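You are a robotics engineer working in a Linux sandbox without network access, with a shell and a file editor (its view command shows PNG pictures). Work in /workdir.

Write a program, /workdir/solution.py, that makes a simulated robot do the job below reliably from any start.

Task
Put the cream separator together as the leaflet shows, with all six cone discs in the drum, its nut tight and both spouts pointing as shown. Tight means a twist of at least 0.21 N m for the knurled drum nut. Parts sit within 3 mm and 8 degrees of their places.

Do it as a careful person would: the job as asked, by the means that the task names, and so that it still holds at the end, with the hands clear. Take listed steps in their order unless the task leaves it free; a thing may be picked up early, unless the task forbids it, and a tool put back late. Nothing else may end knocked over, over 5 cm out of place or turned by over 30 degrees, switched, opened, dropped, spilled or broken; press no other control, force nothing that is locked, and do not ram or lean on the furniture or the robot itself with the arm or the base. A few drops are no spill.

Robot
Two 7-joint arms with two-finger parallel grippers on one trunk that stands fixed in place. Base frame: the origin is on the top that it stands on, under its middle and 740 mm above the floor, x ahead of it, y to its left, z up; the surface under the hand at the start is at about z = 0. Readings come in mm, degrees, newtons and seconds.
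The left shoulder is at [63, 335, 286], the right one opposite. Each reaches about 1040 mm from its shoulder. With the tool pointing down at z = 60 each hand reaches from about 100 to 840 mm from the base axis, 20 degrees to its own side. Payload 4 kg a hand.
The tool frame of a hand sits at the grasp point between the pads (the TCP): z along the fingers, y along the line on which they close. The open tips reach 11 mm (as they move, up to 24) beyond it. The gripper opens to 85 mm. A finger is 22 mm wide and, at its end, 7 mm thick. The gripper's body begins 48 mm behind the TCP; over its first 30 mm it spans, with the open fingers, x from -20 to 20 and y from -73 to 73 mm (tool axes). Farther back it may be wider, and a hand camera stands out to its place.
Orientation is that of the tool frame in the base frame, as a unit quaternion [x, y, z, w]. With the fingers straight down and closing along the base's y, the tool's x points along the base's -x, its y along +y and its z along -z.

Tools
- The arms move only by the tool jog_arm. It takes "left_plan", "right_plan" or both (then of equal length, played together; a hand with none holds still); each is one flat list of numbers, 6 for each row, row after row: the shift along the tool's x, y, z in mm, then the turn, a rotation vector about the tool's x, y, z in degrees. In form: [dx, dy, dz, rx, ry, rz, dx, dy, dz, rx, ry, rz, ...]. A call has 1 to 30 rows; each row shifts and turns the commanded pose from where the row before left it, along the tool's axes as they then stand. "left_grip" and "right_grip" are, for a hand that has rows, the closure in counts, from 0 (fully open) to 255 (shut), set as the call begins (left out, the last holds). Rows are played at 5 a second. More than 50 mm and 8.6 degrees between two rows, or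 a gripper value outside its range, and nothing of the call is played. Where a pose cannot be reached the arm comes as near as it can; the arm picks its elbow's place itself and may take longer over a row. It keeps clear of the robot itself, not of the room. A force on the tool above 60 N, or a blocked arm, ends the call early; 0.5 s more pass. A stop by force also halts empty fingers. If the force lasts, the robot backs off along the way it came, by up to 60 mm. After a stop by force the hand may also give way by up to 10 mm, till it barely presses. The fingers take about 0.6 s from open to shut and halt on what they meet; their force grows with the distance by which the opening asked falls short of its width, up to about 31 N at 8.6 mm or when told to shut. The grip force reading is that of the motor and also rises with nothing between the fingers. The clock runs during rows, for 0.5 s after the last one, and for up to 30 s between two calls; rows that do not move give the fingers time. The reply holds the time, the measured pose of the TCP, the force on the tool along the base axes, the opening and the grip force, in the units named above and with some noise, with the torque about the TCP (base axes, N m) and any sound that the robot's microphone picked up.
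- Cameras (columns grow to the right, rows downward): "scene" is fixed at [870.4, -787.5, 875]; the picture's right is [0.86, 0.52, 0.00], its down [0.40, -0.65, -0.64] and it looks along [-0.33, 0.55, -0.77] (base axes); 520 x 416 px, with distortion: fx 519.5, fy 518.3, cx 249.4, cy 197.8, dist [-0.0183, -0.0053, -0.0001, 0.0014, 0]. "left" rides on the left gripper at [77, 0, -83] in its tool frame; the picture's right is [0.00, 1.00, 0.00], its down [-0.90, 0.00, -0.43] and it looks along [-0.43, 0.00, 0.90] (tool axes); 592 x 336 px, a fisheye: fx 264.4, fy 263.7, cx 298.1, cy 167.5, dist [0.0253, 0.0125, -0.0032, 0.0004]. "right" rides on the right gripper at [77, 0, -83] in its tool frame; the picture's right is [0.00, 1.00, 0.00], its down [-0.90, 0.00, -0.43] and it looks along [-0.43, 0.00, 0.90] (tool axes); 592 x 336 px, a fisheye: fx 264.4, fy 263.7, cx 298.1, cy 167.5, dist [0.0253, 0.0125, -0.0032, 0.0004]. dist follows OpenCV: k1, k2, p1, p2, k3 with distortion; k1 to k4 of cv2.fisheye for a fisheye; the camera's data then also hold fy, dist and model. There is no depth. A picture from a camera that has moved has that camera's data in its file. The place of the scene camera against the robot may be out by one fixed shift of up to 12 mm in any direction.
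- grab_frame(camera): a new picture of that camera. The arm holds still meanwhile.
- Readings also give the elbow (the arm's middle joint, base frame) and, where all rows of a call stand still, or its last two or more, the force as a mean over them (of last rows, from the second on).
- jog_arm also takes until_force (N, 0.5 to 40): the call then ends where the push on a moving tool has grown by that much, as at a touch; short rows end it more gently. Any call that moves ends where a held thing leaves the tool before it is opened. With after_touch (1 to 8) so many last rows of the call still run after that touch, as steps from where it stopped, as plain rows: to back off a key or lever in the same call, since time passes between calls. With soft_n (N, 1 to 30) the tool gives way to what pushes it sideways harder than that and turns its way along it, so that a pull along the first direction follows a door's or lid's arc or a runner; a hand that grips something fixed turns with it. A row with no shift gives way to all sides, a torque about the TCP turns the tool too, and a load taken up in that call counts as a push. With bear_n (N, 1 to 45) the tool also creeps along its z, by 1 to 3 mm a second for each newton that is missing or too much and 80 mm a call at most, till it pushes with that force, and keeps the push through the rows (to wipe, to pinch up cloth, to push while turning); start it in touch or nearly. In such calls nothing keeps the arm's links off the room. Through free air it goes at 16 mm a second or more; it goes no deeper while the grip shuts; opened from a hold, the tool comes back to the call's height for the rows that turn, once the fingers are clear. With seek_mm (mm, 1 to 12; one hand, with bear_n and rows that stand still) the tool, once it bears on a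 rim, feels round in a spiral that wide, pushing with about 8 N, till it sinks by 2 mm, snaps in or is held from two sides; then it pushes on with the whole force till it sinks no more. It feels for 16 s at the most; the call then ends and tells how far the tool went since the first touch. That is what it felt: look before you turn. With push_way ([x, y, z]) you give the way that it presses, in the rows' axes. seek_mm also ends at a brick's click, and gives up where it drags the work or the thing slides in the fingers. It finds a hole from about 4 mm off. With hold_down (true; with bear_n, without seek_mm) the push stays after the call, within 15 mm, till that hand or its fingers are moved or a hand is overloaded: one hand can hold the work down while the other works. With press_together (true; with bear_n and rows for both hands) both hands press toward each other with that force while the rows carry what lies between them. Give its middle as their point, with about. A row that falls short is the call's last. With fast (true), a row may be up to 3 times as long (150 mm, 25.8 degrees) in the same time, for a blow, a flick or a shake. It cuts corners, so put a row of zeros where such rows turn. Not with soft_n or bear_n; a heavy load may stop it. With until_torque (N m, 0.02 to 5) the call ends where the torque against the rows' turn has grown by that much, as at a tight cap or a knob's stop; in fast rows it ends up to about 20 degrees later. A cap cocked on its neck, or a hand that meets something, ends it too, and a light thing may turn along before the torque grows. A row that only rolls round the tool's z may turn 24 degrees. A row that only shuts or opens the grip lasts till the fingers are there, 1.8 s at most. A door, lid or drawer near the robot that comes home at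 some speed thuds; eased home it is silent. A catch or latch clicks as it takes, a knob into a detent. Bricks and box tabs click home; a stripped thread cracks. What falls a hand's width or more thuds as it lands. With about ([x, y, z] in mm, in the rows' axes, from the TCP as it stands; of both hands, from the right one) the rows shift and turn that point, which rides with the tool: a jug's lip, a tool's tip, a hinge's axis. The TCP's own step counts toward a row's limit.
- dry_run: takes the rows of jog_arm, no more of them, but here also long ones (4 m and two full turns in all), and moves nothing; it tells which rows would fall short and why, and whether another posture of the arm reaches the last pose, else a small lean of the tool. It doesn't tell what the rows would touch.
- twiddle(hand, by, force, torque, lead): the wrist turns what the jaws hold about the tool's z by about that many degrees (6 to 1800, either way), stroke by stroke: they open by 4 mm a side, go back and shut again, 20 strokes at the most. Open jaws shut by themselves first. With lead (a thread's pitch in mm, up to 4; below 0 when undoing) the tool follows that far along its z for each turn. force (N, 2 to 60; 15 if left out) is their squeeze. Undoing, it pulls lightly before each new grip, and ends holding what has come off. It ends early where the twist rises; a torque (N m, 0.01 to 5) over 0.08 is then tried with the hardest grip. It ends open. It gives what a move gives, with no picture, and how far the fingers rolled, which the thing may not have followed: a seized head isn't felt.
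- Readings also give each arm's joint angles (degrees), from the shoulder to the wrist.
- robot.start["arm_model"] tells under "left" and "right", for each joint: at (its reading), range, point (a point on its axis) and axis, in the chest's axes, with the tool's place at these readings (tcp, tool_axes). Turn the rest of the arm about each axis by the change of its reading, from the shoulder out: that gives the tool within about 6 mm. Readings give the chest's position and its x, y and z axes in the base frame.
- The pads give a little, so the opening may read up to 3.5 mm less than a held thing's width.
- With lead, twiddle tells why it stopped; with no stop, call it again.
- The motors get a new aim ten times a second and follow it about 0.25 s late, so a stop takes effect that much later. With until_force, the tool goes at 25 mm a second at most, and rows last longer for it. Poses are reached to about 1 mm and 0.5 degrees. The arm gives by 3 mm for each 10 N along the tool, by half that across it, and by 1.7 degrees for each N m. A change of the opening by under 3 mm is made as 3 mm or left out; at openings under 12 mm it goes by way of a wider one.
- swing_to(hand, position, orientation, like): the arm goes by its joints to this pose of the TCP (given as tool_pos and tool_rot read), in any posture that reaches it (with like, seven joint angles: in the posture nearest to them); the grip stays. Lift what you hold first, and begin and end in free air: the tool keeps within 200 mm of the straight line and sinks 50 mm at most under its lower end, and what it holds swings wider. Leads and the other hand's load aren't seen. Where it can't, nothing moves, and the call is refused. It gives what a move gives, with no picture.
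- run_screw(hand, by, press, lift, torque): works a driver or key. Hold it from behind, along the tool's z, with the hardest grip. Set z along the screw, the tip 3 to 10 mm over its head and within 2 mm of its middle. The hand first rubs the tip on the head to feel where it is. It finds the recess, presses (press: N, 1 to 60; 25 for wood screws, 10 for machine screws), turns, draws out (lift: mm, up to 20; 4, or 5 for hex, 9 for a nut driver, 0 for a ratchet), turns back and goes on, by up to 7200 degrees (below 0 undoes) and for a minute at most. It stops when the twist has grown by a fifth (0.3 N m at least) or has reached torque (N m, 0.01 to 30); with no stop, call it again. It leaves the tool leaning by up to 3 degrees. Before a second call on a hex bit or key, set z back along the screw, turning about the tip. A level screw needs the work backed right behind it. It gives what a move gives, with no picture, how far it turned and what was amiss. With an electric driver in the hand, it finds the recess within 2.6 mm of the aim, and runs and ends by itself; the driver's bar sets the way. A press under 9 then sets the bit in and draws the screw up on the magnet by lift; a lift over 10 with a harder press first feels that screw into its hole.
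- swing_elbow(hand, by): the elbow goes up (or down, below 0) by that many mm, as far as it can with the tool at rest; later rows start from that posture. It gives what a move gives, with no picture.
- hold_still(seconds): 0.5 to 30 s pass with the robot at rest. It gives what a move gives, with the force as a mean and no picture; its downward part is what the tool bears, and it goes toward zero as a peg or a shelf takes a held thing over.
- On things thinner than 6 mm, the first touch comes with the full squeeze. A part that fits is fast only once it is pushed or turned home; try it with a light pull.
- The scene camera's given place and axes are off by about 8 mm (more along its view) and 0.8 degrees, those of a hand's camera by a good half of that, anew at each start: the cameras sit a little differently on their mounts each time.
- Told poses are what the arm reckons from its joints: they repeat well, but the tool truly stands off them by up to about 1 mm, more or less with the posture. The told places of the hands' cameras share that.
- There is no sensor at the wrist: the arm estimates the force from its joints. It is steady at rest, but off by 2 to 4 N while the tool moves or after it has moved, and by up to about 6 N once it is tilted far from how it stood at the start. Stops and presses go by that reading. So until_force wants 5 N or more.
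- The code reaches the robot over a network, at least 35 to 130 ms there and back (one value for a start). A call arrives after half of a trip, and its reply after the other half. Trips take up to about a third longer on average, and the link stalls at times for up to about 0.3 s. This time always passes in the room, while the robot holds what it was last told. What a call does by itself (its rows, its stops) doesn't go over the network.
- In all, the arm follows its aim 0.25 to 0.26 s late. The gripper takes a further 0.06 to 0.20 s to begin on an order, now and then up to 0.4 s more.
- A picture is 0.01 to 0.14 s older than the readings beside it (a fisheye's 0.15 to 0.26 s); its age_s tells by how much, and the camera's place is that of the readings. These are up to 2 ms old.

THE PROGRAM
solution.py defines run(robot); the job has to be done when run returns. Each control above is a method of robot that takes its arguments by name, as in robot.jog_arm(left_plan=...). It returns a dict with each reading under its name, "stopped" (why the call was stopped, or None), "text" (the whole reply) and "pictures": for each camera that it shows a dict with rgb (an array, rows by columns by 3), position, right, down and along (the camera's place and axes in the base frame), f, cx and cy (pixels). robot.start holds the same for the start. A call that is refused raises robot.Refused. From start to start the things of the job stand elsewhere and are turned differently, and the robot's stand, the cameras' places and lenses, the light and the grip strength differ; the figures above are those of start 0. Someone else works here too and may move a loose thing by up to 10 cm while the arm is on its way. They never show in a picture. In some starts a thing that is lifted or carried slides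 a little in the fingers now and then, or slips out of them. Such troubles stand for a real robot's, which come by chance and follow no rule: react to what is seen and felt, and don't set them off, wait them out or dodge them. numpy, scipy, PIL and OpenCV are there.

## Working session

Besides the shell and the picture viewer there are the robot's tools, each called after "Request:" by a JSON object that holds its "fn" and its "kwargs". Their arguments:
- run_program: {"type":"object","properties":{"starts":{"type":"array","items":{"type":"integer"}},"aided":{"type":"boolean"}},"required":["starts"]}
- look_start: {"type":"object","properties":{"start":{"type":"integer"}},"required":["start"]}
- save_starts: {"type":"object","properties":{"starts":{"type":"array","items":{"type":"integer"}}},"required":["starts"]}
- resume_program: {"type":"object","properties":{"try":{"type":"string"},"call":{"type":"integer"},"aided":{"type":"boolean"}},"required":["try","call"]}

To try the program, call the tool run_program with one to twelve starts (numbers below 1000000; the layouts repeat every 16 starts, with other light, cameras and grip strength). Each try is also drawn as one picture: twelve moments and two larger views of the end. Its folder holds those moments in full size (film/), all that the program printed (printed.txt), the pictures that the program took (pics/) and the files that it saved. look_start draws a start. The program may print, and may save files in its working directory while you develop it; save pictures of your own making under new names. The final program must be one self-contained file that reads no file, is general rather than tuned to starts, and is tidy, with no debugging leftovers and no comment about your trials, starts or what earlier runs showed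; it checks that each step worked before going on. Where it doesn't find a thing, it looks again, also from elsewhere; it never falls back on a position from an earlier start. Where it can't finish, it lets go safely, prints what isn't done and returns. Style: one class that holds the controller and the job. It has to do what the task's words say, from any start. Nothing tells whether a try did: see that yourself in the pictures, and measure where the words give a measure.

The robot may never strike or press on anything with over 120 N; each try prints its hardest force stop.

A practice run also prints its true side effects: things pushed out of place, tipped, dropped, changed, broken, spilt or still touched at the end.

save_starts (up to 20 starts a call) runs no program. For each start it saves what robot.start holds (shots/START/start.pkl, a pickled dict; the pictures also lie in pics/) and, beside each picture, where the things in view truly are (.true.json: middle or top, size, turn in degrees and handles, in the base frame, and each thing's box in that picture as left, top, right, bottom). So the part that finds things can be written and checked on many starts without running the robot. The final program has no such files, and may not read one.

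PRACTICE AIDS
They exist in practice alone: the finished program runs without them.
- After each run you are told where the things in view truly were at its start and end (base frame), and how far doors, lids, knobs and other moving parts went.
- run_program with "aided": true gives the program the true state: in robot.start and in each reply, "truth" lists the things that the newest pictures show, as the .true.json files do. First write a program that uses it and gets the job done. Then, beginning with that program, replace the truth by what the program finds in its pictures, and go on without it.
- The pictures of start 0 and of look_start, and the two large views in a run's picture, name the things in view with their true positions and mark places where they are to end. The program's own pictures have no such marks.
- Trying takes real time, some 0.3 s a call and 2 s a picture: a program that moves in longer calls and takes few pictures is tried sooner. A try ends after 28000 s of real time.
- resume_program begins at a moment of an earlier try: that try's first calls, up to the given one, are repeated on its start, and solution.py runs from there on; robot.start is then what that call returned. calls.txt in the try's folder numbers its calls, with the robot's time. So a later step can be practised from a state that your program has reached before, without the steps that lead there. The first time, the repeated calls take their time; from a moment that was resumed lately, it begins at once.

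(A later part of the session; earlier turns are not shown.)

```bash
cd /workdir; ls dev; wc -l dev/p*.py dev/x_debug.py
```

```text
base.py
build.sh
cam.py
e1.py
e10.py
e11.py
e12.py
e13.py
e2.py
e3.py
e4.py
e5.py
e6.py
e7.py
e8.py
e9.py
fitgeo.py
g_crank.py
g_drum.py
g_left.py
g_plinth.py
g_rest.py
g_stand.py
lab.py
mock.py
mont.py
mount4_l.npy
mount4_r.npy
mounts.pkl
offcal.py
p1_geom.py
p2_shapes.py
p3_vision.py
p4_arm.py
p5_job.py
pc.py
prof.py
pv.py
t1.py
t2.py
t3.py
t4.py
x_base.py
x_debug.py
  193 dev/p1_geom.py
   65 dev/p2_shapes.py
  182 dev/p3_vision.py
   96 dev/p4_arm.py
  276 dev/p5_job.py
    8 dev/pc.py
   35 dev/prof.py
   28 dev/pv.py
   77 dev/x_debug.py
  960 total
```

```bash
cd /workdir/dev; cat p1_geom.py p2_shapes.py
```

```text
"""Assembles the cream separator from its loose parts, in the leaflet's order.

Every part is described as a few solids. The hand cameras find a part by matching the outline
of those solids to the edges in their pictures: on the table, in the hand and in its place.
Lengths are in mm, angles in degrees, poses are 4 x 4 matrices in the base frame.
"""
from types import SimpleNamespace

import cv2
import numpy as np
from scipy.spatial.transform import Rotation

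X, Y, Z = np.eye(3)


# ---------------------------------------------------------------------------------- geometry

def unit(v):
    return v / (np.linalg.norm(v, axis=-1, keepdims=True) + 1e-12)


def wrap(angle):
    return (angle + 180) % 360 - 180


def heading(angle):
    return np.array([np.cos(np.radians(angle)), np.sin(np.radians(angle)), 0.0])


def bearing(v):
    return np.degrees(np.arctan2(v[1], v[0]))


def angle_between(a, b):
    return np.degrees(np.arctan2(np.linalg.norm(np.cross(a, b)), np.dot(a, b)))


def shift(*offset):
    pose = np.eye(4)
    pose[:3, 3] = np.ravel(offset)
    return pose


def turn(vector, about=(0, 0, 0)):
    """The turn by a rotation vector about a point."""
    pose = np.eye(4)
    pose[:3, :3] = Rotation.from_rotvec(np.array(vector, float), degrees=True).as_matrix()
    pose[:3, 3] = about - pose[:3, :3] @ about
    return pose


def rotation_vector(pose):
    return Rotation.from_matrix(pose[:3, :3]).as_rotvec(degrees=True)


def swing(a, b):
    """The rotation vector of the shortest turn that takes direction a to direction b."""
    normal = np.cross(a, b)
    if np.linalg.norm(normal) < 1e-9:
        normal = np.cross(a, X if abs(a[0]) < 0.9 else Y)
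    return unit(normal) * angle_between(a, b)


def inverse(pose):
    return np.linalg.inv(pose)


def apply(pose, points):
    return np.asarray(points, float) @ pose[:3, :3].T + pose[:3, 3]


def tilt_of(pose):
    return angle_between(pose[:3, 2], Z)


def pointing_down(yaw):
    """The tool's attitude with the fingers down and the camera on the side of that bearing."""
    return turn(Z * yaw) @ turn(X * 180)


# ---------------------------------------------------------------------------------- solids

def solid(paint, profile, core=(0, 0), at=(0, 0, 0), axis=Z):
    """A closed profile of (radius, height) points, swept round an axis or round a rectangle."""
    profile, core = np.array(profile, float), np.array(core, float)
    pose = shift(at) @ turn(swing(Z, unit(np.array(axis, float))))
    radius = profile[:, 0].max()
    per_quarter = int(np.clip(radius / 2, 2, 16))
    spine, outward = [], []
    for quarter in range(4):
        corner, after = (core * np.sign(heading(90 * q + 45)[:2]) for q in (quarter, quarter + 1))
        straight = int(np.ceil(np.linalg.norm(after - corner) / 4))
        for k in range(per_quarter):
            spine.append(corner)
            outward.append(heading(90 * (quarter + k / per_quarter)))
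        for k in range(straight + bool(straight)):
            spine.append(corner + (after - corner) * k / straight)
            outward.append(heading(90 * (quarter + 1)))
    spine, outward = np.pad(spine, ((0, 0), (0, 1))), np.array(outward)

    def sweep(radius_height):
        r, z = np.array(radius_height).T[:, :, None, None]
        return r * outward + z * Z

    sides = np.roll(profile, -1, axis=0) - profile
    normals = unit(sides)[:, ::-1] * (1, -1)
    before = np.roll(normals, 1, axis=0)
    sharp = ((normals * before).sum(1) < 0.9) & (profile[:, 0] > 0)
    skin = [(start + side * (k + 0.5) / n, normal)
            for start, side, normal in zip(profile, sides, normals)
            for n in [int(np.ceil(np.linalg.norm(side) / 3.5))] for k in range(n)
            if start[0] + abs(side[0]) > 0]
    skin_points, skin_normals = np.array(skin).transpose(1, 0, 2)

    low = profile[:, 1].min() - 1
    section = np.zeros((int(4 * (np.ptp(profile[:, 1]) + 2)) + 1, int(4 * radius) + 6), np.uint8)
    cv2.fillPoly(section, [np.round((profile - (0, low)) * 4).astype(np.int32)], 1)
    section = cv2.erode(section, np.ones((5, 5), np.uint8), borderType=cv2.BORDER_REPLICATE)
    return SimpleNamespace(
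        paint=paint, pose=pose, profile=profile, core=core, low=low, section=section.astype(bool),
        middle=apply(pose, Z * (low + 1 + np.ptp(profile[:, 1]) / 2)),
        size=np.hypot(radius + np.hypot(*core), np.ptp(profile[:, 1]) / 2),
        creases=spine + sweep(profile[sharp]), along=np.cross(Z, outward),
        faces=(sweep(before[sharp]), sweep(normals[sharp])),
        skin=spine + sweep(skin_points), normals=sweep(skin_normals),
        uphill=sweep(skin_normals[:, ::-1] * (-1, 1)))


def rod(paint, radius, low, high, **where):
    return solid(paint, [(0, low), (radius, low), (radius, high), (0, high)], **where)


def block(paint, half_x, half_y, low, high, rounding=0.8, **where):
    return rod(paint, rounding, low, high, core=(half_x - rounding, half_y - rounding), **where)


def inside(piece, points):
    """Which points, in the solid's own frame, lie within it."""
    across = np.maximum(np.abs(points[..., :2]) - piece.core, 0)
    rows = np.clip((points[..., 2] - piece.low) * 4 + 0.5, 0, len(piece.section) - 1)
    columns = np.minimum(np.hypot(across[..., 0], across[..., 1]) * 4 + 0.5,
                         piece.section.shape[1] - 1)
    return piece.section[rows.astype(int), columns.astype(int)]


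def hidden(points, eye, bodies):
    """Which points lie behind one of the bodies, each a shape and its pose, seen from the eye."""
    covered = np.zeros(len(points), bool)
    rays = unit(eye - points)
    for shape, pose in bodies:
        for piece in shape:
            offset = apply(pose, piece.middle) - points
            abreast = (offset * rays).sum(1)
            half_chord = np.sqrt(np.maximum(piece.size ** 2 - (offset ** 2).sum(1) + abreast ** 2, 0))
            near = np.flatnonzero((half_chord > 0) & (abreast + half_chord > 1) & ~covered)
            if len(near):
                steps = np.linspace(np.maximum(abreast - half_chord, 1)[near],
                                    (abreast + half_chord)[near], int(piece.size) + 8).T
                march = points[near, None] + steps[..., None] * rays[near, None]
                covered[near] = inside(piece, apply(inverse(pose @ piece.pose), march)).any(1)
    return covered


def outline(shape, pose, eye, others=()):
    """Points and directions of the creases and silhouettes that the eye sees of a shape."""
    points, directions = [], []
    for piece in shape:
        frame = pose @ piece.pose
        local = apply(inverse(frame), eye)
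        sight = local - piece.creases
        facing = ((sight * piece.faces[0]).sum(2) > 0) | ((sight * piece.faces[1]).sum(2) > 0)
        found = [piece.creases[facing]]
        along = [np.broadcast_to(piece.along, piece.creases.shape)[facing]]
        side = ((local - piece.skin) * piece.normals).sum(2)
        ring, k = np.nonzero(side * np.roll(side, -1, axis=1) < 0)
        after = (k + 1) % side.shape[1]
        share = (side[ring, k] / (side[ring, k] - side[ring, after]))[:, None]
        found.append(piece.skin[ring, k] * (1 - share) + piece.skin[ring, after] * share)
        along.append(piece.uphill[ring, k])
        points.append(apply(frame, np.vstack(found)))
        directions.append(np.vstack(along) @ frame[:3, :3].T)
    points, directions = np.vstack(points), np.vstack(directions)
    seen = ~hidden(points, eye, [(shape, pose), *others])
    return points[seen], directions[seen]


def surface(piece, pose, count):
    """About so many points on a solid's surface, with their normals."""
    frame = pose @ piece.pose
    points, normals = piece.skin.reshape(-1, 3), piece.normals.reshape(-1, 3)
    chosen = np.random.default_rng(0).permutation(len(points))[:count]
    return apply(frame, points[chosen]), normals[chosen] @ frame[:3, :3].T


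# ---------------------------------------------------------------------------------- the parts

def cup(paint, height, floor=()):
    """The wall that both spouts and the float chamber share: a skirt below and a lip on top."""
    return solid(paint, [(40.3, 0), (43.7, 0), (43.7, height - 6), (39.7, height - 6),
                         (39.7, height - 1), (39.2, height - 0.4), (36.2, height - 0.4),
                         (36.2, height - 10), (40.3, height - 10), *floor])


def pipe(paint, height):
    return rod(paint, 7.9, 0, 59.5, at=(42, 0, height), axis=(1, 0, -0.18))


SHAPES = {
    'stand': [block('red', 59.5, 74.8, 2.5, 10, rounding=24),
              solid('red', [(0, 10), (44.7, 10), (35.5, 22), (33.5, 28), (32.5, 38), (32.5, 93.6),
                            (46, 93.6), (46, 99.6), (39.6, 99.6), (39.6, 104.4), (37.5, 106.5),
                            (0, 106.5)]),
              rod('metal', 9.1, 106.5, 111.7), block('metal', 3.8, 3.8, 111.7, 123.3),
              rod('red', 16, 28, 50, at=(0, 0, 74.4), axis=X),
              block('metal', 4.3, 4.3, 50, 81.8, at=(0, 0, 74.4), axis=X)],
    'crank': [block('red', 10.5, 10.5, 0, 24.7, rounding=1.3),
              block('red', 25.6, 6.8, 17, 24.8, at=(36.2, 0, 0)),
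              solid('black', [(0, 24.8), (6.6, 24.8), (10.7, 31.5), (10.7, 63.8), (6.7, 69),
                              (0, 69)], at=(54, 0, 0))],
    'drum bottom': [solid('metal', [(0, 0), (15, 0), (15, 8), (29, 8), (29, 16), (23.6, 16),
                                    (23, 18), (11, 18), (11, 31.5), (8, 31.5), (8, 79.7), (6, 83),
                                    (0, 83)])],
    'sealing ring': [solid('black', [(24, 0), (29, 0), (29, 4), (24, 4)])],
    'cone disc': [solid('metal', [(22, 0), (24, 0), (24, 1.8), (12.6, 16), (8.6, 16), (8.6, 13.5),
                                  (11, 13.5)])],
    'drum hood': [solid('metal', [(26, 0), (29.1, 0), (29.1, 28.8), (15.6, 45.3), (15.6, 49.2),
                                  (8.6, 49.2), (8.6, 45), (12, 45), (26, 27)])],
    'drum nut': [solid('brass', [(8.3, 0), (14.1, 0), (14.1, 12), (8.3, 12)])],
    'skim milk spout': [cup('blue', 68), pipe('blue', 43.6)],
    'cream spout': [cup('yellow', 42, [(40.3, 14), (17.9, 27), (17.9, 25), (40.3, 12)]),
                    pipe('yellow', 20)],
    'float chamber': [cup('white', 42, [(40.3, 11.7), (26.9, 11.7), (26.9, 16.7), (23, 16.7),
                                        (23, 11.7), (0, 11.7), (0, 9), (40.3, 9)])],
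    'float': [solid('red', [(0, 0), (19, 0), (22, 2.6), (22, 10.8), (5.7, 12.4), (5.7, 27),
                            (4.5, 28), (0, 28)])],
    'milk tank': [solid('metal', [(40.3, 0), (43.6, 0), (43.6, 8.6), (66.5, 43.5), (70.3, 53),
                                  (74, 85), (70.6, 85), (67.2, 54), (63.5, 44.5), (42.1, 11.7),
                                  (0, 11.7), (0, 9), (40.3, 9)]),
                  solid('metal', [(5.8, 11.7), (10, 11.7), (10, 29), (5.8, 29)])],
    'tap': [solid('black', [(0, 74.7), (7, 74.7), (10.8, 77.7), (10.8, 90.8), (8.8, 92.8),
                            (0, 92.8)]),
            rod('metal', 4.7, 0, 74.7)],
}


def tip_reach(opening):
    """How far the fingertips stand beyond the tool's centre point at this opening."""
    return np.sqrt(57.15 ** 2 - (opening / 2 - 5) ** 2) - 32.5


PAD = block('black', 11, 3.35, -36.4, 0, rounding=0.3)
KNUCKLE = block('black', 20, 18, -70, -27)


def fingers(tool, opening, piece=PAD):
    """Both pads, or both knuckles, as bodies."""
    aside = opening / 2 + piece.core[1] + piece.profile[1, 0] + (0.3 if piece is PAD else 2)
    return [([piece], tool @ shift(0, side * aside, tip_reach(opening))) for side in (-1, 1)]
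```

```bash
cd /workdir/dev; cat p3_vision.py p4_arm.py
```

```text
# ---------------------------------------------------------------------------------- pictures

def project(view, points):
    local = apply(inverse(view.pose), points)
    k = view.distortion
    if view.fisheye:
        radius = np.hypot(local[..., 0], local[..., 1]) + 1e-9
        angle = np.arctan2(radius, local[..., 2])
        scale = angle * np.polyval([*k[::-1], 1], np.minimum(angle, 1.5) ** 2) / radius
    else:
        scale = 1 / np.maximum(local[..., 2], 1)
        squared = np.minimum((local[..., :2] ** 2).sum(-1) * scale ** 2, 1)
        scale = scale * np.polyval([k[4], k[1], k[0], 1], squared)
    return local[..., :2] * scale[..., None] * view.focal + view.centre


def in_picture(view, pixels, margin=3):
    rows, columns = view.image.shape[:2]
    within = ((pixels >= margin) & (pixels < (columns - margin, rows - margin))).all(-1)
    return within & (np.linalg.norm(pixels - view.centre, axis=-1) < 290 - margin)


def sample(image, pixels):
    """The image's values at an array of pixels with two leading dimensions."""
    return cv2.remap(image, pixels.astype(np.float32), None, cv2.INTER_LINEAR,
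                     borderMode=cv2.BORDER_REPLICATE)


def edge_strength(view, pixels, normals):
    """How clear an edge runs across the normals at these pixels: its contrast and 0 to 1."""
    gx, gy = (sample(gradient, pixels) for gradient in view.gradients)
    nx, ny = normals[:, None, :1], normals[:, None, 1:]
    across = np.linalg.norm(gx * nx + gy * ny, axis=2)
    excess = np.maximum(across - np.linalg.norm(gx * ny - gy * nx, axis=2), 0) ** 2
    return across, excess / (excess + 6 ** 2)


def traced(view, shape, pose, others=()):
    """The visible outline: its points, their pixels, and the outline's normals in the picture."""
    points, directions = outline(shape, pose, view.pose[:3, 3], [*others, *view.hand_bodies])
    pixels = project(view, points)
    tangents = project(view, points + directions * 0.5) - pixels
    keep = in_picture(view, pixels)
    return points[keep], pixels[keep], unit(tangents[keep])[:, ::-1] * (1, -1)


def edges_near(view, shape, pose, reach, others=()):
    """For each outline point, the edges within reach pixels to either side of it."""
    points, pixels, normals = traced(view, shape, pose, others)
    if not len(points):
        return None
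    steps = np.arange(-reach - 0.5, reach + 0.6, 0.5)
    contrast, strength = edge_strength(view, pixels[:, None] + steps[:, None] * normals[:, None],
                                       normals)
    left, middle, right = contrast[:, :-2], contrast[:, 1:-1], contrast[:, 2:]
    peak = (middle > left) & (middle >= right)
    offsets = steps[1:-1] + peak * 0.25 * (right - left) / np.maximum(2 * middle - left - right, 1e-6)
    moved = project(view, points[:, None] + 0.1 * np.eye(3)) - pixels[:, None]
    return SimpleNamespace(points=points, offsets=offsets, strength=strength[:, 1:-1] * peak,
                           slope=10 * (moved * normals[:, None]).sum(2))


def motion_rows(edges, frame):
    """How each point's offset follows a small shift along a frame's axes and a turn about them."""
    turning = np.radians(np.cross(edges.points - frame[:3, 3], edges.slope))
    return np.hstack([edges.slope @ frame[:3, :3], turning @ frame[:3, :3]])


def motion(step):
    return shift(step[:3]) @ turn(step[3:6])


def align(rows, edges, reach, spread, wanted):
    """The step that lays the outline on its edges, drawn toward wanted within spread."""
    offsets = np.vstack([e.offsets for e in edges])
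    strength = np.vstack([e.strength for e in edges])
    prior = np.diag(1 / np.square(spread))
    step = np.zeros(rows.shape[1])
    for width in np.geomspace(max(reach / 2, 0.7), 0.7, 8):
        miss = offsets - (rows @ step)[:, None]
        weights = strength * np.exp(-0.5 * (miss / width) ** 2)
        total = weights.sum(1)
        aim = (weights * offsets).sum(1) / (total + 1e-9)
        weighted = rows.T * total / (total + 0.3) / (2 + width) ** 2
        step = np.linalg.solve(weighted @ rows + prior, weighted @ aim + prior @ wanted)
    support = (strength * np.exp(-0.5 * (offsets - (rows @ step)[:, None]) ** 2 / 0.8 ** 2)).max(1)
    return step, support


def refine(views, shape, pose, spread, others=(), reaches=(5, 3, 2), frame=None):
    """The pose that fits the views best, and the share of its outline that lies on edges.

    spread tells how far it is likely to be off: along the frame's x, y, z and about them.
    """
    frame = shift(apply(pose, shape[0].middle)) if frame is None else frame
    within, moved, score = inverse(frame) @ pose, np.zeros(6), 0.0
    for reach in reaches:
        edges = [e for e in (edges_near(v, shape, pose, reach, others) for v in views) if e]
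        if sum(len(e.points) for e in edges) < 15:
            return pose, 0.0
        rows = np.vstack([motion_rows(e, frame @ shift(moved[:3])) for e in edges])
        step, support = align(rows, edges, reach, spread, -moved)
        moved += step
        pose, score = frame @ motion(moved) @ within, support.mean()
    return pose, score


def grid(*ranges):
    """All offsets within these (extent, step) ranges along x, y and z."""
    axes = [np.arange(-(extent // step), extent // step + 1) * step for extent, step in ranges]
    return np.stack(np.meshgrid(*axes), -1).reshape(-1, 3).astype(float)


def slide(views, shape, pose, offsets, others=()):
    """How well the outline lies on edges when it is shifted by each of the offsets."""
    total, count = np.zeros(len(offsets)), 0
    for view in views:
        points, _, normals = traced(view, shape, pose, others)
        every = max(1, len(points) // 120)
        points, normals = points[::every], normals[::every]
        if len(points):
            pixels = project(view, points[:, None] + offsets)
            total += (edge_strength(view, pixels, normals)[1] * in_picture(view, pixels)).sum(0)
            count += len(points)
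    return total / max(count, 30)


CAMERA_PITCH = 25.5
MOUNT = shift(77, 0, -83) @ turn(-Y * CAMERA_PITCH) @ turn(Z * 90)


def make_view(picture, camera_pose, tool=None, opening=85):
    image = cv2.GaussianBlur(picture['rgb'].astype(np.float32), (0, 0), 0.7)
    return SimpleNamespace(
        image=image, pose=camera_pose, tool=tool, opening=opening,
        gradients=[cv2.Sobel(image, -1, dx, 1 - dx, scale=1 / 8) for dx in (1, 0)],
        focal=np.array([picture['f'], picture['fy']]), centre=np.array([picture['cx'], picture['cy']]),
        distortion=np.array(picture['dist']), fisheye=picture['model'] == 'fisheye',
        hand_bodies=[] if tool is None else fingers(tool, opening) + fingers(tool, opening, KNUCKLE))


def told_pose(picture):
    pose = shift(picture['position'])
    axes = np.array([picture['right'], picture['down'], picture['along']]).T
    pose[:3, :3] = Rotation.from_matrix(axes).as_matrix()
    return pose



def without_hand(view):
    return SimpleNamespace(**{**vars(view), 'hand_bodies': []})


def mount_from_pads(views):
    """The hand camera's mount, roughly: the finger pads are at known places in the tool."""
    offsets = grid((9, 0.75), (9, 0.75), (20, 2))
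    scores = sum(slide([without_hand(view)], *pad, offsets @ view.pose[:3, :3].T)
                 for view in views for pad in fingers(view.tool, view.opening))
    return MOUNT @ shift(-offsets[scores.argmax()])


def calibrate(views, stand, mount):
    """The hand camera's mount and the stand's pose, from views at several wrist angles."""
    spread = (3, 3, 6, 0.35, 0.35, 0.2, 20, 20, 0.3, 0.03, 0.03, 10)
    height = stand[2, 3]
    for reach in (5, 3, 2, 2):
        rows, edges = [], []
        for view in views:
            view.pose = view.tool @ mount
            sights = [(without_hand(view), *pad, 0) for pad in fingers(view.tool, view.opening)]
            for source, shape, pose, loose in [*sights, (view, SHAPES['stand'], stand, 1)]:
                found = edges_near(source, shape, pose, reach)
                if found:
                    edges.append(found)
                    rows.append(np.hstack([-motion_rows(found, view.pose),
                                           loose * motion_rows(found, stand)]))
        off = inverse(mount) @ MOUNT
        wanted = np.r_[off[:3, 3], rotation_vector(off), 0, 0, height - stand[2, 3], 0, 0, 0]
        step, support = align(np.vstack(rows), edges, reach, spread, wanted)
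        mount, stand = mount @ motion(step[:6]), stand @ motion(step[6:])
    return mount, stand, support.mean()

# ---------------------------------------------------------------------------------- the arms

HANDS = ('right', 'left')
SIDE = {'right': -1, 'left': 1}
SHOULDER = {hand: np.array([62, 335 * SIDE[hand], 286.0]) for hand in HANDS}
UPPER_ARM, FOREARM, HAND = 421, 314, 310


def elbow_for(hand, tool):
    """The highest place of the elbow for a tool pose, and the wrist's place."""
    wrist = tool[:3, 3] - HAND * tool[:3, 2]
    span = wrist - SHOULDER[hand]
    length = np.linalg.norm(span)
    along = min((length ** 2 + UPPER_ARM ** 2 - FOREARM ** 2) / (2 * length), UPPER_ARM)
    upward = unit(Z - span * span[2] / length ** 2)
    return (SHOULDER[hand] + along * span / length + np.sqrt(UPPER_ARM ** 2 - along ** 2) * upward,
            wrist)


def slack(hand, tool):
    """How far the arm stays within its limits at a tool pose, roughly in degrees."""
    elbow, wrist = elbow_for(hand, tool)
    length = np.linalg.norm(wrist - SHOULDER[hand])
    forearm = (wrist - elbow) @ tool[:3, :3]
    bend = angle_between(forearm, Z)
    twist = abs(bearing(forearm)) if tool[2, 2] < -0.75 else 0
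    return min((724 - length) / 2, (length - 260) / 2, 113 - bend, bend - 12, 160 - twist)


def outward(hand, place):
    """The bearing of a place from the shoulder: the yaw at which the wrist is least twisted."""
    return bearing(place - SHOULDER[hand])


def straight_way(hand, start, goal, step):
    """Poses from start to goal, one for each row; the wrist turns the way round that it can."""
    def coordinates(tool):
        lean = swing(-Z, tool[:3, 2])
        middle = outward(hand, elbow_for(hand, tool)[1])
        yaw = bearing((turn(-lean) @ tool)[:3, 0])
        return np.r_[tool[:3, 3], lean, middle + wrap(yaw - middle)]

    first = coordinates(start)
    change = coordinates(goal) - first
    turning = np.linalg.norm(change[3:6]) + abs(change[6])
    count = max(1, int(np.ceil(max(np.linalg.norm(change[:3]) / step, turning / 8.2))))
    return [shift(c[:3]) @ turn(c[3:6]) @ pointing_down(c[6])
            for c in first + np.outer(np.arange(1, count + 1) / count, change)]


def raised(pose, height):
    return shift(Z * height) @ pose


def hand_points(opening):
    """Points all over the fingers, the gripper, its camera and the wrist, in the tool's frame."""
    tip, half = tip_reach(opening), opening / 2
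    boxes = [((-11, half, tip - 12), (11, half + 7, tip), 5),
             ((-14, half, tip - 30), (14, half + 15, tip - 12), 9),
             ((-20, half, -48), (20, half + 28, tip - 30), 13),
             ((-20, 0, -78), (20, 50 + 0.27 * opening, -48), 14),
             ((40, 0, -100), (92, 15, -66), 15),
             ((-40, 0, -100), (40, 40, -78), 16), ((-44, 0, -310), (44, 44, -140), 30)]
    points = np.vstack([
        np.stack(np.meshgrid(*(np.linspace(a, b, int((b - a) / step) + 2) for a, b in zip(low, high))),
                 -1).reshape(-1, 3) for low, high, step in boxes])
    return np.vstack([points, points * (1, -1, 1)])


def skin_of(shape):
    return np.vstack([apply(piece.pose, piece.skin.reshape(-1, 3)) for piece in shape])


CELL, MAP_CORNER, MAP_SIZE = 2, np.array([0, -1000]), (500, 1000)


def cells_of(points):
    return tuple(np.clip((points[:, :2] - MAP_CORNER) / CELL + 0.5, 0,
                         np.subtract(MAP_SIZE, 1)).astype(int).T)


def height_map(bodies, margin):
    """The height of the bodies over the table top, each grown sideways by the margin."""
    heights = np.zeros(MAP_SIZE, np.float32)
    for shape, pose in bodies:
        points = apply(pose, skin_of(shape))
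        np.maximum.at(heights, cells_of(points), points[:, 2])
    size = 2 * round(margin / CELL) + 1
    return cv2.dilate(heights, cv2.getStructuringElement(cv2.MORPH_ELLIPSE, (size, size)))


def headroom(heights, tool, points):
    """How far the points, which ride with the tool, stay above everything beneath them."""
    points = apply(tool, points)
    return (points[:, 2] - heights[cells_of(points)]).min()
```

```bash
cd /workdir/dev; cat p5_job.py
```

```text
# ---------------------------------------------------------------------------------- the job

def step_of(kind, seat, entry, width, tips, yaw=None, leans=(0, 8, -8, 16, -16), drop=0):
    """One step of the leaflet.

    seat: the part's height on the stand. entry: how far above that it meets what guides it.
    width, tips: the width that the fingers grip, and the height of their tips on the part.
    yaw: its turn against the stand, if that matters. drop: how far above its seat it is let go.
    """
    return SimpleNamespace(kind=kind, seat=shift(0, 0, seat) @ turn(Z * (yaw or 0)), entry=entry,
                           width=width, tips=tips, round=yaw is None, leans=leans, drop=drop,
                           way=-Z)


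CRANK = SimpleNamespace(kind='crank', entry=32, width=7.9, round=False, drop=0, way=-X,
                        seat=shift(50, 0, 74.4) @ turn(Y * 90))
LEAFLET = [
    CRANK,
    step_of('drum bottom', 111.7, 12, 16, 57),
    step_of('sealing ring', 127.7, 75, 58, -7, leans=(0,), drop=9),
    *(step_of('cone disc', 130 + 4 * k, 65 - 4 * k, 48, -3, leans=(0,), drop=max(7 - 4 * k, 2))
      for k in range(6)),
    step_of('drum hood', 131.7, 63, 58.2, 10),
    step_of('drum nut', 181, 14, 28.2, 2, leans=(0,)),
    step_of('skim milk spout', 99.6, 95, 79.4, 62.5, yaw=230, leans=(0, 5, -5, 10, -10)),
    step_of('cream spout', 161.6, 33, 79.4, 36.5, yaw=310, leans=(0, 5, -5, 10, -10)),
    step_of('float chamber', 197.6, 6, 79.4, 36.5, leans=(0, 5, -5, 10, -10)),
    step_of('float', 209.3, 6, 11.4, 15, leans=(0, 10, -10, 20, -20)),
    step_of('milk tank', 233.6, 6, 5.5, 60, leans=(0,)),
    step_of('tap', 245.3, 18, 21.6, 77, leans=(0, 8, -8, 16, -16, 24, -24)),
]
FLAT = (4, 4, 0.3, 0.03, 0.03, 5)
LOOSE = (4, 4, 4, 8, 8, 8)


def grasps(step):
    """The ways to hold a part: the tool's pose in the part's frame, and how awkward each is."""
    behind = shift(0, 0, -tip_reach(step.width))
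    if step.kind == 'crank':
        lying = shift(0, 0, 20.9) @ turn(Z * 180) @ turn(X * 90)
        for lean in (28, 22, 34):
            corner = shift(-23.5, 0, -5) @ pointing_down(0) @ turn(-Y * lean) @ shift(-11, 0, 0)
            yield lying @ corner @ behind, abs(lean - 28)
        return
    for lean in step.leans:
        aside = np.sign(lean) * min(abs(lean) / 3, 4)
        tips = step.tips + (11 - abs(aside)) * np.sin(np.radians(abs(lean)))
        grasp = shift(0, 0, tips) @ pointing_down(0) @ turn(Y * lean) @ shift(aside, 0, 0) @ behind
        holds = [grasp]
        if step.kind == 'milk tank':
            holds = [turn(-X * side * 6.3, (0, side * 69.4, tips)) @ shift(0, side * 69.4, 0) @ grasp
                     for side in (-1, 1)]
        for hold in holds:
            for spin in range(0, 360, 15):
                yield turn(Z * spin) @ hold, abs(lean)


class Assembler:
    """Drives both arms and puts the separator together."""

    def __init__(self, robot):
        self.robot, self.state = robot, robot.start
        self.mount = dict.fromkeys(HANDS, MOUNT)
        self.stand = {}
        self.things = []
        self.fitted = []
        self.load = None

    # ------------------------------------------------------------------ moving

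    def tool(self, hand):
        pose = shift(self.state[f'{hand}_tool_pos'])
        pose[:3, :3] = Rotation.from_quat(self.state[f'{hand}_tool_rot']).as_matrix()
        return pose

    def opening(self, hand):
        return self.state[f'{hand}_opening']

    def play(self, hand, rows, opening=None, **options):
        """Plays the rows; tells whether they ran to their end."""
        if opening is not None:
            options[f'{hand}_grip'] = int(np.clip(round((85.3 - opening) / 0.3345), 0, 255))
        for first in range(0, len(rows), 30):
            options[f'{hand}_plan'] = np.ravel(rows[first:first + 30]).tolist()
            self.state = self.robot.jog_arm(**options)
            if self.state['stopped'] or 'out of reach' in self.state['text']:
                return False
        return True

    def move(self, hand, *goals, step=45, rest=0, **options):
        poses = [self.tool(hand)]
        for goal in goals:
            poses += straight_way(hand, poses[-1], goal, step)
        rows = [np.r_[change[:3, 3], rotation_vector(change)]
                for change in (inverse(a) @ b for a, b in zip(poses, poses[1:]))]
        return self.play(hand, rows + [np.zeros(6)] * rest, **options)

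    def grip(self, hand, opening):
        self.play(hand, [np.zeros(6)], opening)

    def settle(self, hand, goal):
        for _ in range(2):
            change = inverse(self.tool(hand)) @ goal
            if np.linalg.norm(change[:3, 3]) < 0.7 and np.linalg.norm(rotation_vector(change)) < 0.6:
                break
            self.move(hand, goal, step=20, rest=1)

    def bear(self, hand, way, force, rows=None, **options):
        """Presses along the way while the rows play."""
        local = way @ self.tool(hand)[:3, :3]
        return self.play(hand, rows or [np.zeros(6)] * 3, bear_n=force, push_way=local.tolist(), **options)

    def bodies(self, but=None, machine=True):
        """All that is known to stand on the table."""
        found = [(SHAPES[t.kind], t.pose) for t in self.things if t is not but]
        if machine and self.stand:
            found += self.machine(next(iter(self.stand)))
        return found

    def machine(self, hand):
        stand = self.stand[hand]
        return [(SHAPES['stand'], stand), *((SHAPES[s.kind], stand @ s.seat) for s in self.fitted)]

    def travel(self, hand, goal, opening=None):
        """Takes the tool and its load to the goal, over everything on the way."""
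        points = hand_points(self.opening(hand))
        if opening is not None:
            points = np.vstack([points, hand_points(opening)])
        if self.load:
            points = np.vstack([points, apply(self.load.held, skin_of(SHAPES[self.load.kind])[::5])])
        start = self.tool(hand)
        heights = height_map(self.bodies(), 16)
        way = [start, *straight_way(hand, start, goal, 44)]
        needed = np.array([pose[2, 3] + 22 - headroom(heights, pose, points) for pose in way])
        needed = np.maximum(needed, np.maximum(np.r_[needed[1:], 0], np.r_[0, needed[:-1]]))
        needed = np.maximum(needed, [pose[2, 3] for pose in way])
        levels = np.minimum(np.maximum.accumulate(needed), np.maximum.accumulate(needed[::-1])[::-1])
        way = [raised(pose, level - pose[2, 3]) for pose, level in zip(way, levels)]
        way = way[int(levels[0] < start[2, 3] + 1):] + [goal] * int(levels[-1] > goal[2, 3] + 0.01)
        if not self.move(hand, *way, step=49, rest=1, opening=opening):
            raise RuntimeError(f'the {hand} arm was stopped on its way')

    def park(self, hand):
        if SIDE[hand] * self.tool(hand)[1, 3] < 440 or self.tool(hand)[2, 3] < 280:
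            self.travel(hand, shift(470, SIDE[hand] * 450, 300) @ pointing_down(0))

    # ------------------------------------------------------------------ seeing

    def look(self, hand):
        picture = self.robot.grab_frame(camera=hand)['pictures'][hand]
        tool = told_pose(picture) @ inverse(MOUNT)
        tool[:3, 3] = self.tool(hand)[:3, 3]
        return make_view(picture, tool @ self.mount[hand], tool, self.opening(hand))

    def measure_stand(self, hand, stand):
        middle = outward(hand, stand[:3, 3])
        place = stand[:3, 3] - 25 * heading(middle) + 195 * Z
        views = []
        for turned in (-120, 0, 120):
            self.travel(hand, shift(place) @ pointing_down(middle + turned))
            views.append(self.look(hand))
        offsets = grid((10, 1), (10, 1), (0, 1))
        stand = shift(offsets[slide(views, SHAPES['stand'], stand, offsets).argmax()]) @ stand
        self.mount[hand], self.stand[hand], score = calibrate(views, stand, self.mount[hand])
        return score

    def locate(self, hand, thing):
        view = self.look(hand)
        shape, others = SHAPES[thing.kind], self.bodies(thing)
        offsets = grid((8, 1), (8, 1), (0, 1))
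        pose = shift(offsets[slide([view], shape, thing.pose, offsets, others).argmax()]) @ thing.pose
        thing.pose, score = refine([view], shape, pose, FLAT, others, (3, 2, 2))
        return score

    # ------------------------------------------------------------------ handling

    def seat_for(self, hand, step, held, yaw=None):
        """The tool's pose that puts a part held like this on its seat."""
        stand = self.stand[hand]
        tool = stand @ step.seat @ inverse(held)
        if step.round:
            tool = turn(Z * (yaw - bearing(tool[:3, 0])), stand[:3, 3]) @ tool
        return tool

    def plan(self, step, thing, hands):
        """The hand, the grasp and the wrist's yaw at the stand that suit a part best."""
        wide = min(step.width + 18, 85.3)
        points = np.vstack([hand_points(wide), hand_points(step.width)])
        maps = [height_map(self.bodies(thing), margin) for margin in (2, 6, 12)]
        top = apply(thing.pose, skin_of(SHAPES[thing.kind]))[:, 2].max()
        best, at_stand = None, {}
        for hand in hands:
            middle = outward(hand, self.stand[hand][:3, 3])
            for grasp, awkward in grasps(step):
                tool = thing.pose @ grasp
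                above = raised(tool, top + 22 - apply(tool, points)[:, 2].min())
                ease = min(slack(hand, tool), slack(hand, above))
                room = sum(headroom(heights, tool, points) > 0.5 for heights in maps)
                if ease < 0 or not room:
                    continue
                key = (hand, (grasp[2] if step.round else grasp).round(3).tobytes())
                if key not in at_stand:
                    options = []
                    for turned in range(-135, 136, 15) if step.round else [0]:
                        seated = self.seat_for(hand, step, inverse(grasp), middle + turned)
                        ready = shift(-self.stand[hand][:3, :3] @ step.way * (step.entry + 16)) @ seated
                        spare = min(slack(hand, seated), slack(hand, ready), 10)
                        options.append((spare - abs(turned) / 60, spare, middle + turned))
                    at_stand[key] = max(options)
                merit, spare, yaw = at_stand[key]
                twist = abs(wrap(bearing(tool[:3, 0]) - outward(hand, tool[:3, 3])))
                merit += min(ease, 10) + 8 * room - awkward * 0.7 - twist / 40
                if spare >= 0 and (best is None or merit > best.merit):
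                    best = SimpleNamespace(merit=merit, hand=hand, grasp=grasp, yaw=yaw, above=above,
                                           wide=wide)
        return best

    def pick(self, step, thing):
        plan = self.plan(step, thing, HANDS)
        hand = plan.hand
        self.park(HANDS[hand == 'right'])
        self.travel(hand, plan.above, plan.wide)
        self.locate(hand, thing)
        plan = self.plan(step, thing, [hand])
        tool = thing.pose @ plan.grasp
        self.move(hand, raised(tool, plan.above[2, 3] - tool[2, 3]), raised(tool, 12), step=20)
        self.move(hand, tool, step=5, until_force=10)
        self.settle(hand, tool)
        self.grip(hand, 57.4 if step.kind == 'sealing ring' else 0)
        self.show(hand, 'gripped')
        self.things = [t for t in self.things if t is not thing]
        thing.held = inverse(self.tool(hand)) @ thing.pose
        self.load = thing
        self.move(hand, raised(self.tool(hand), 32), step=16)
        return plan

    def sight_load(self, hand, step):
        """Measures the part in the hand and the stand under it."""
        view, part = self.look(hand), self.load
        shape, machine = SHAPES[part.kind], self.machine(hand)
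        pose, score = refine([view], shape, view.tool @ part.held, (2, 1, 0.7, 1, 3, 1), machine, (4, 2, 2),
                             view.tool @ shift(0, 0, tip_reach(step.width) - 5))
        part.held = inverse(view.tool) @ pose
        whole = [moved_piece(piece, inverse(self.stand[hand]) @ where)
                 for pieces, where in machine for piece in pieces]
        self.stand[hand], seen = refine([view], whole, self.stand[hand], (0.7, 0.7, 0.3, 0.02, 0.02, 0.2),
                                        [(shape, pose)], (3, 2))
        return score, seen

    def line_up(self, hand, step, yaw):
        def ready():
            back = -self.stand[hand][:3, :3] @ step.way * (step.entry + 7)
            return shift(back) @ self.seat_for(hand, step, self.load.held, yaw)

        self.travel(hand, ready())
        for _ in range(3):
            before = ready()
            self.sight_load(hand, step)
            self.settle(hand, ready())
            if np.abs((ready() - before)[:3] @ np.diag([60, 60, 60, 1])).max() < 2:
                break
        return self.seat_for(hand, step, self.load.held, yaw)

    def push(self, hand, goal, way, force=7):
        """Goes toward the goal till something resists; tells how far it stays short."""
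        self.move(hand, goal, step=5, until_force=force)
        return (goal - self.tool(hand))[:3, 3] @ way

    def let_go(self, hand, step, gap=12):
        self.grip(hand, min(step.width + gap, 85.3))
        self.load = None


def moved_piece(piece, pose):
    return SimpleNamespace(**{**vars(piece), 'pose': pose @ piece.pose, 'middle': apply(pose, piece.middle)})
```

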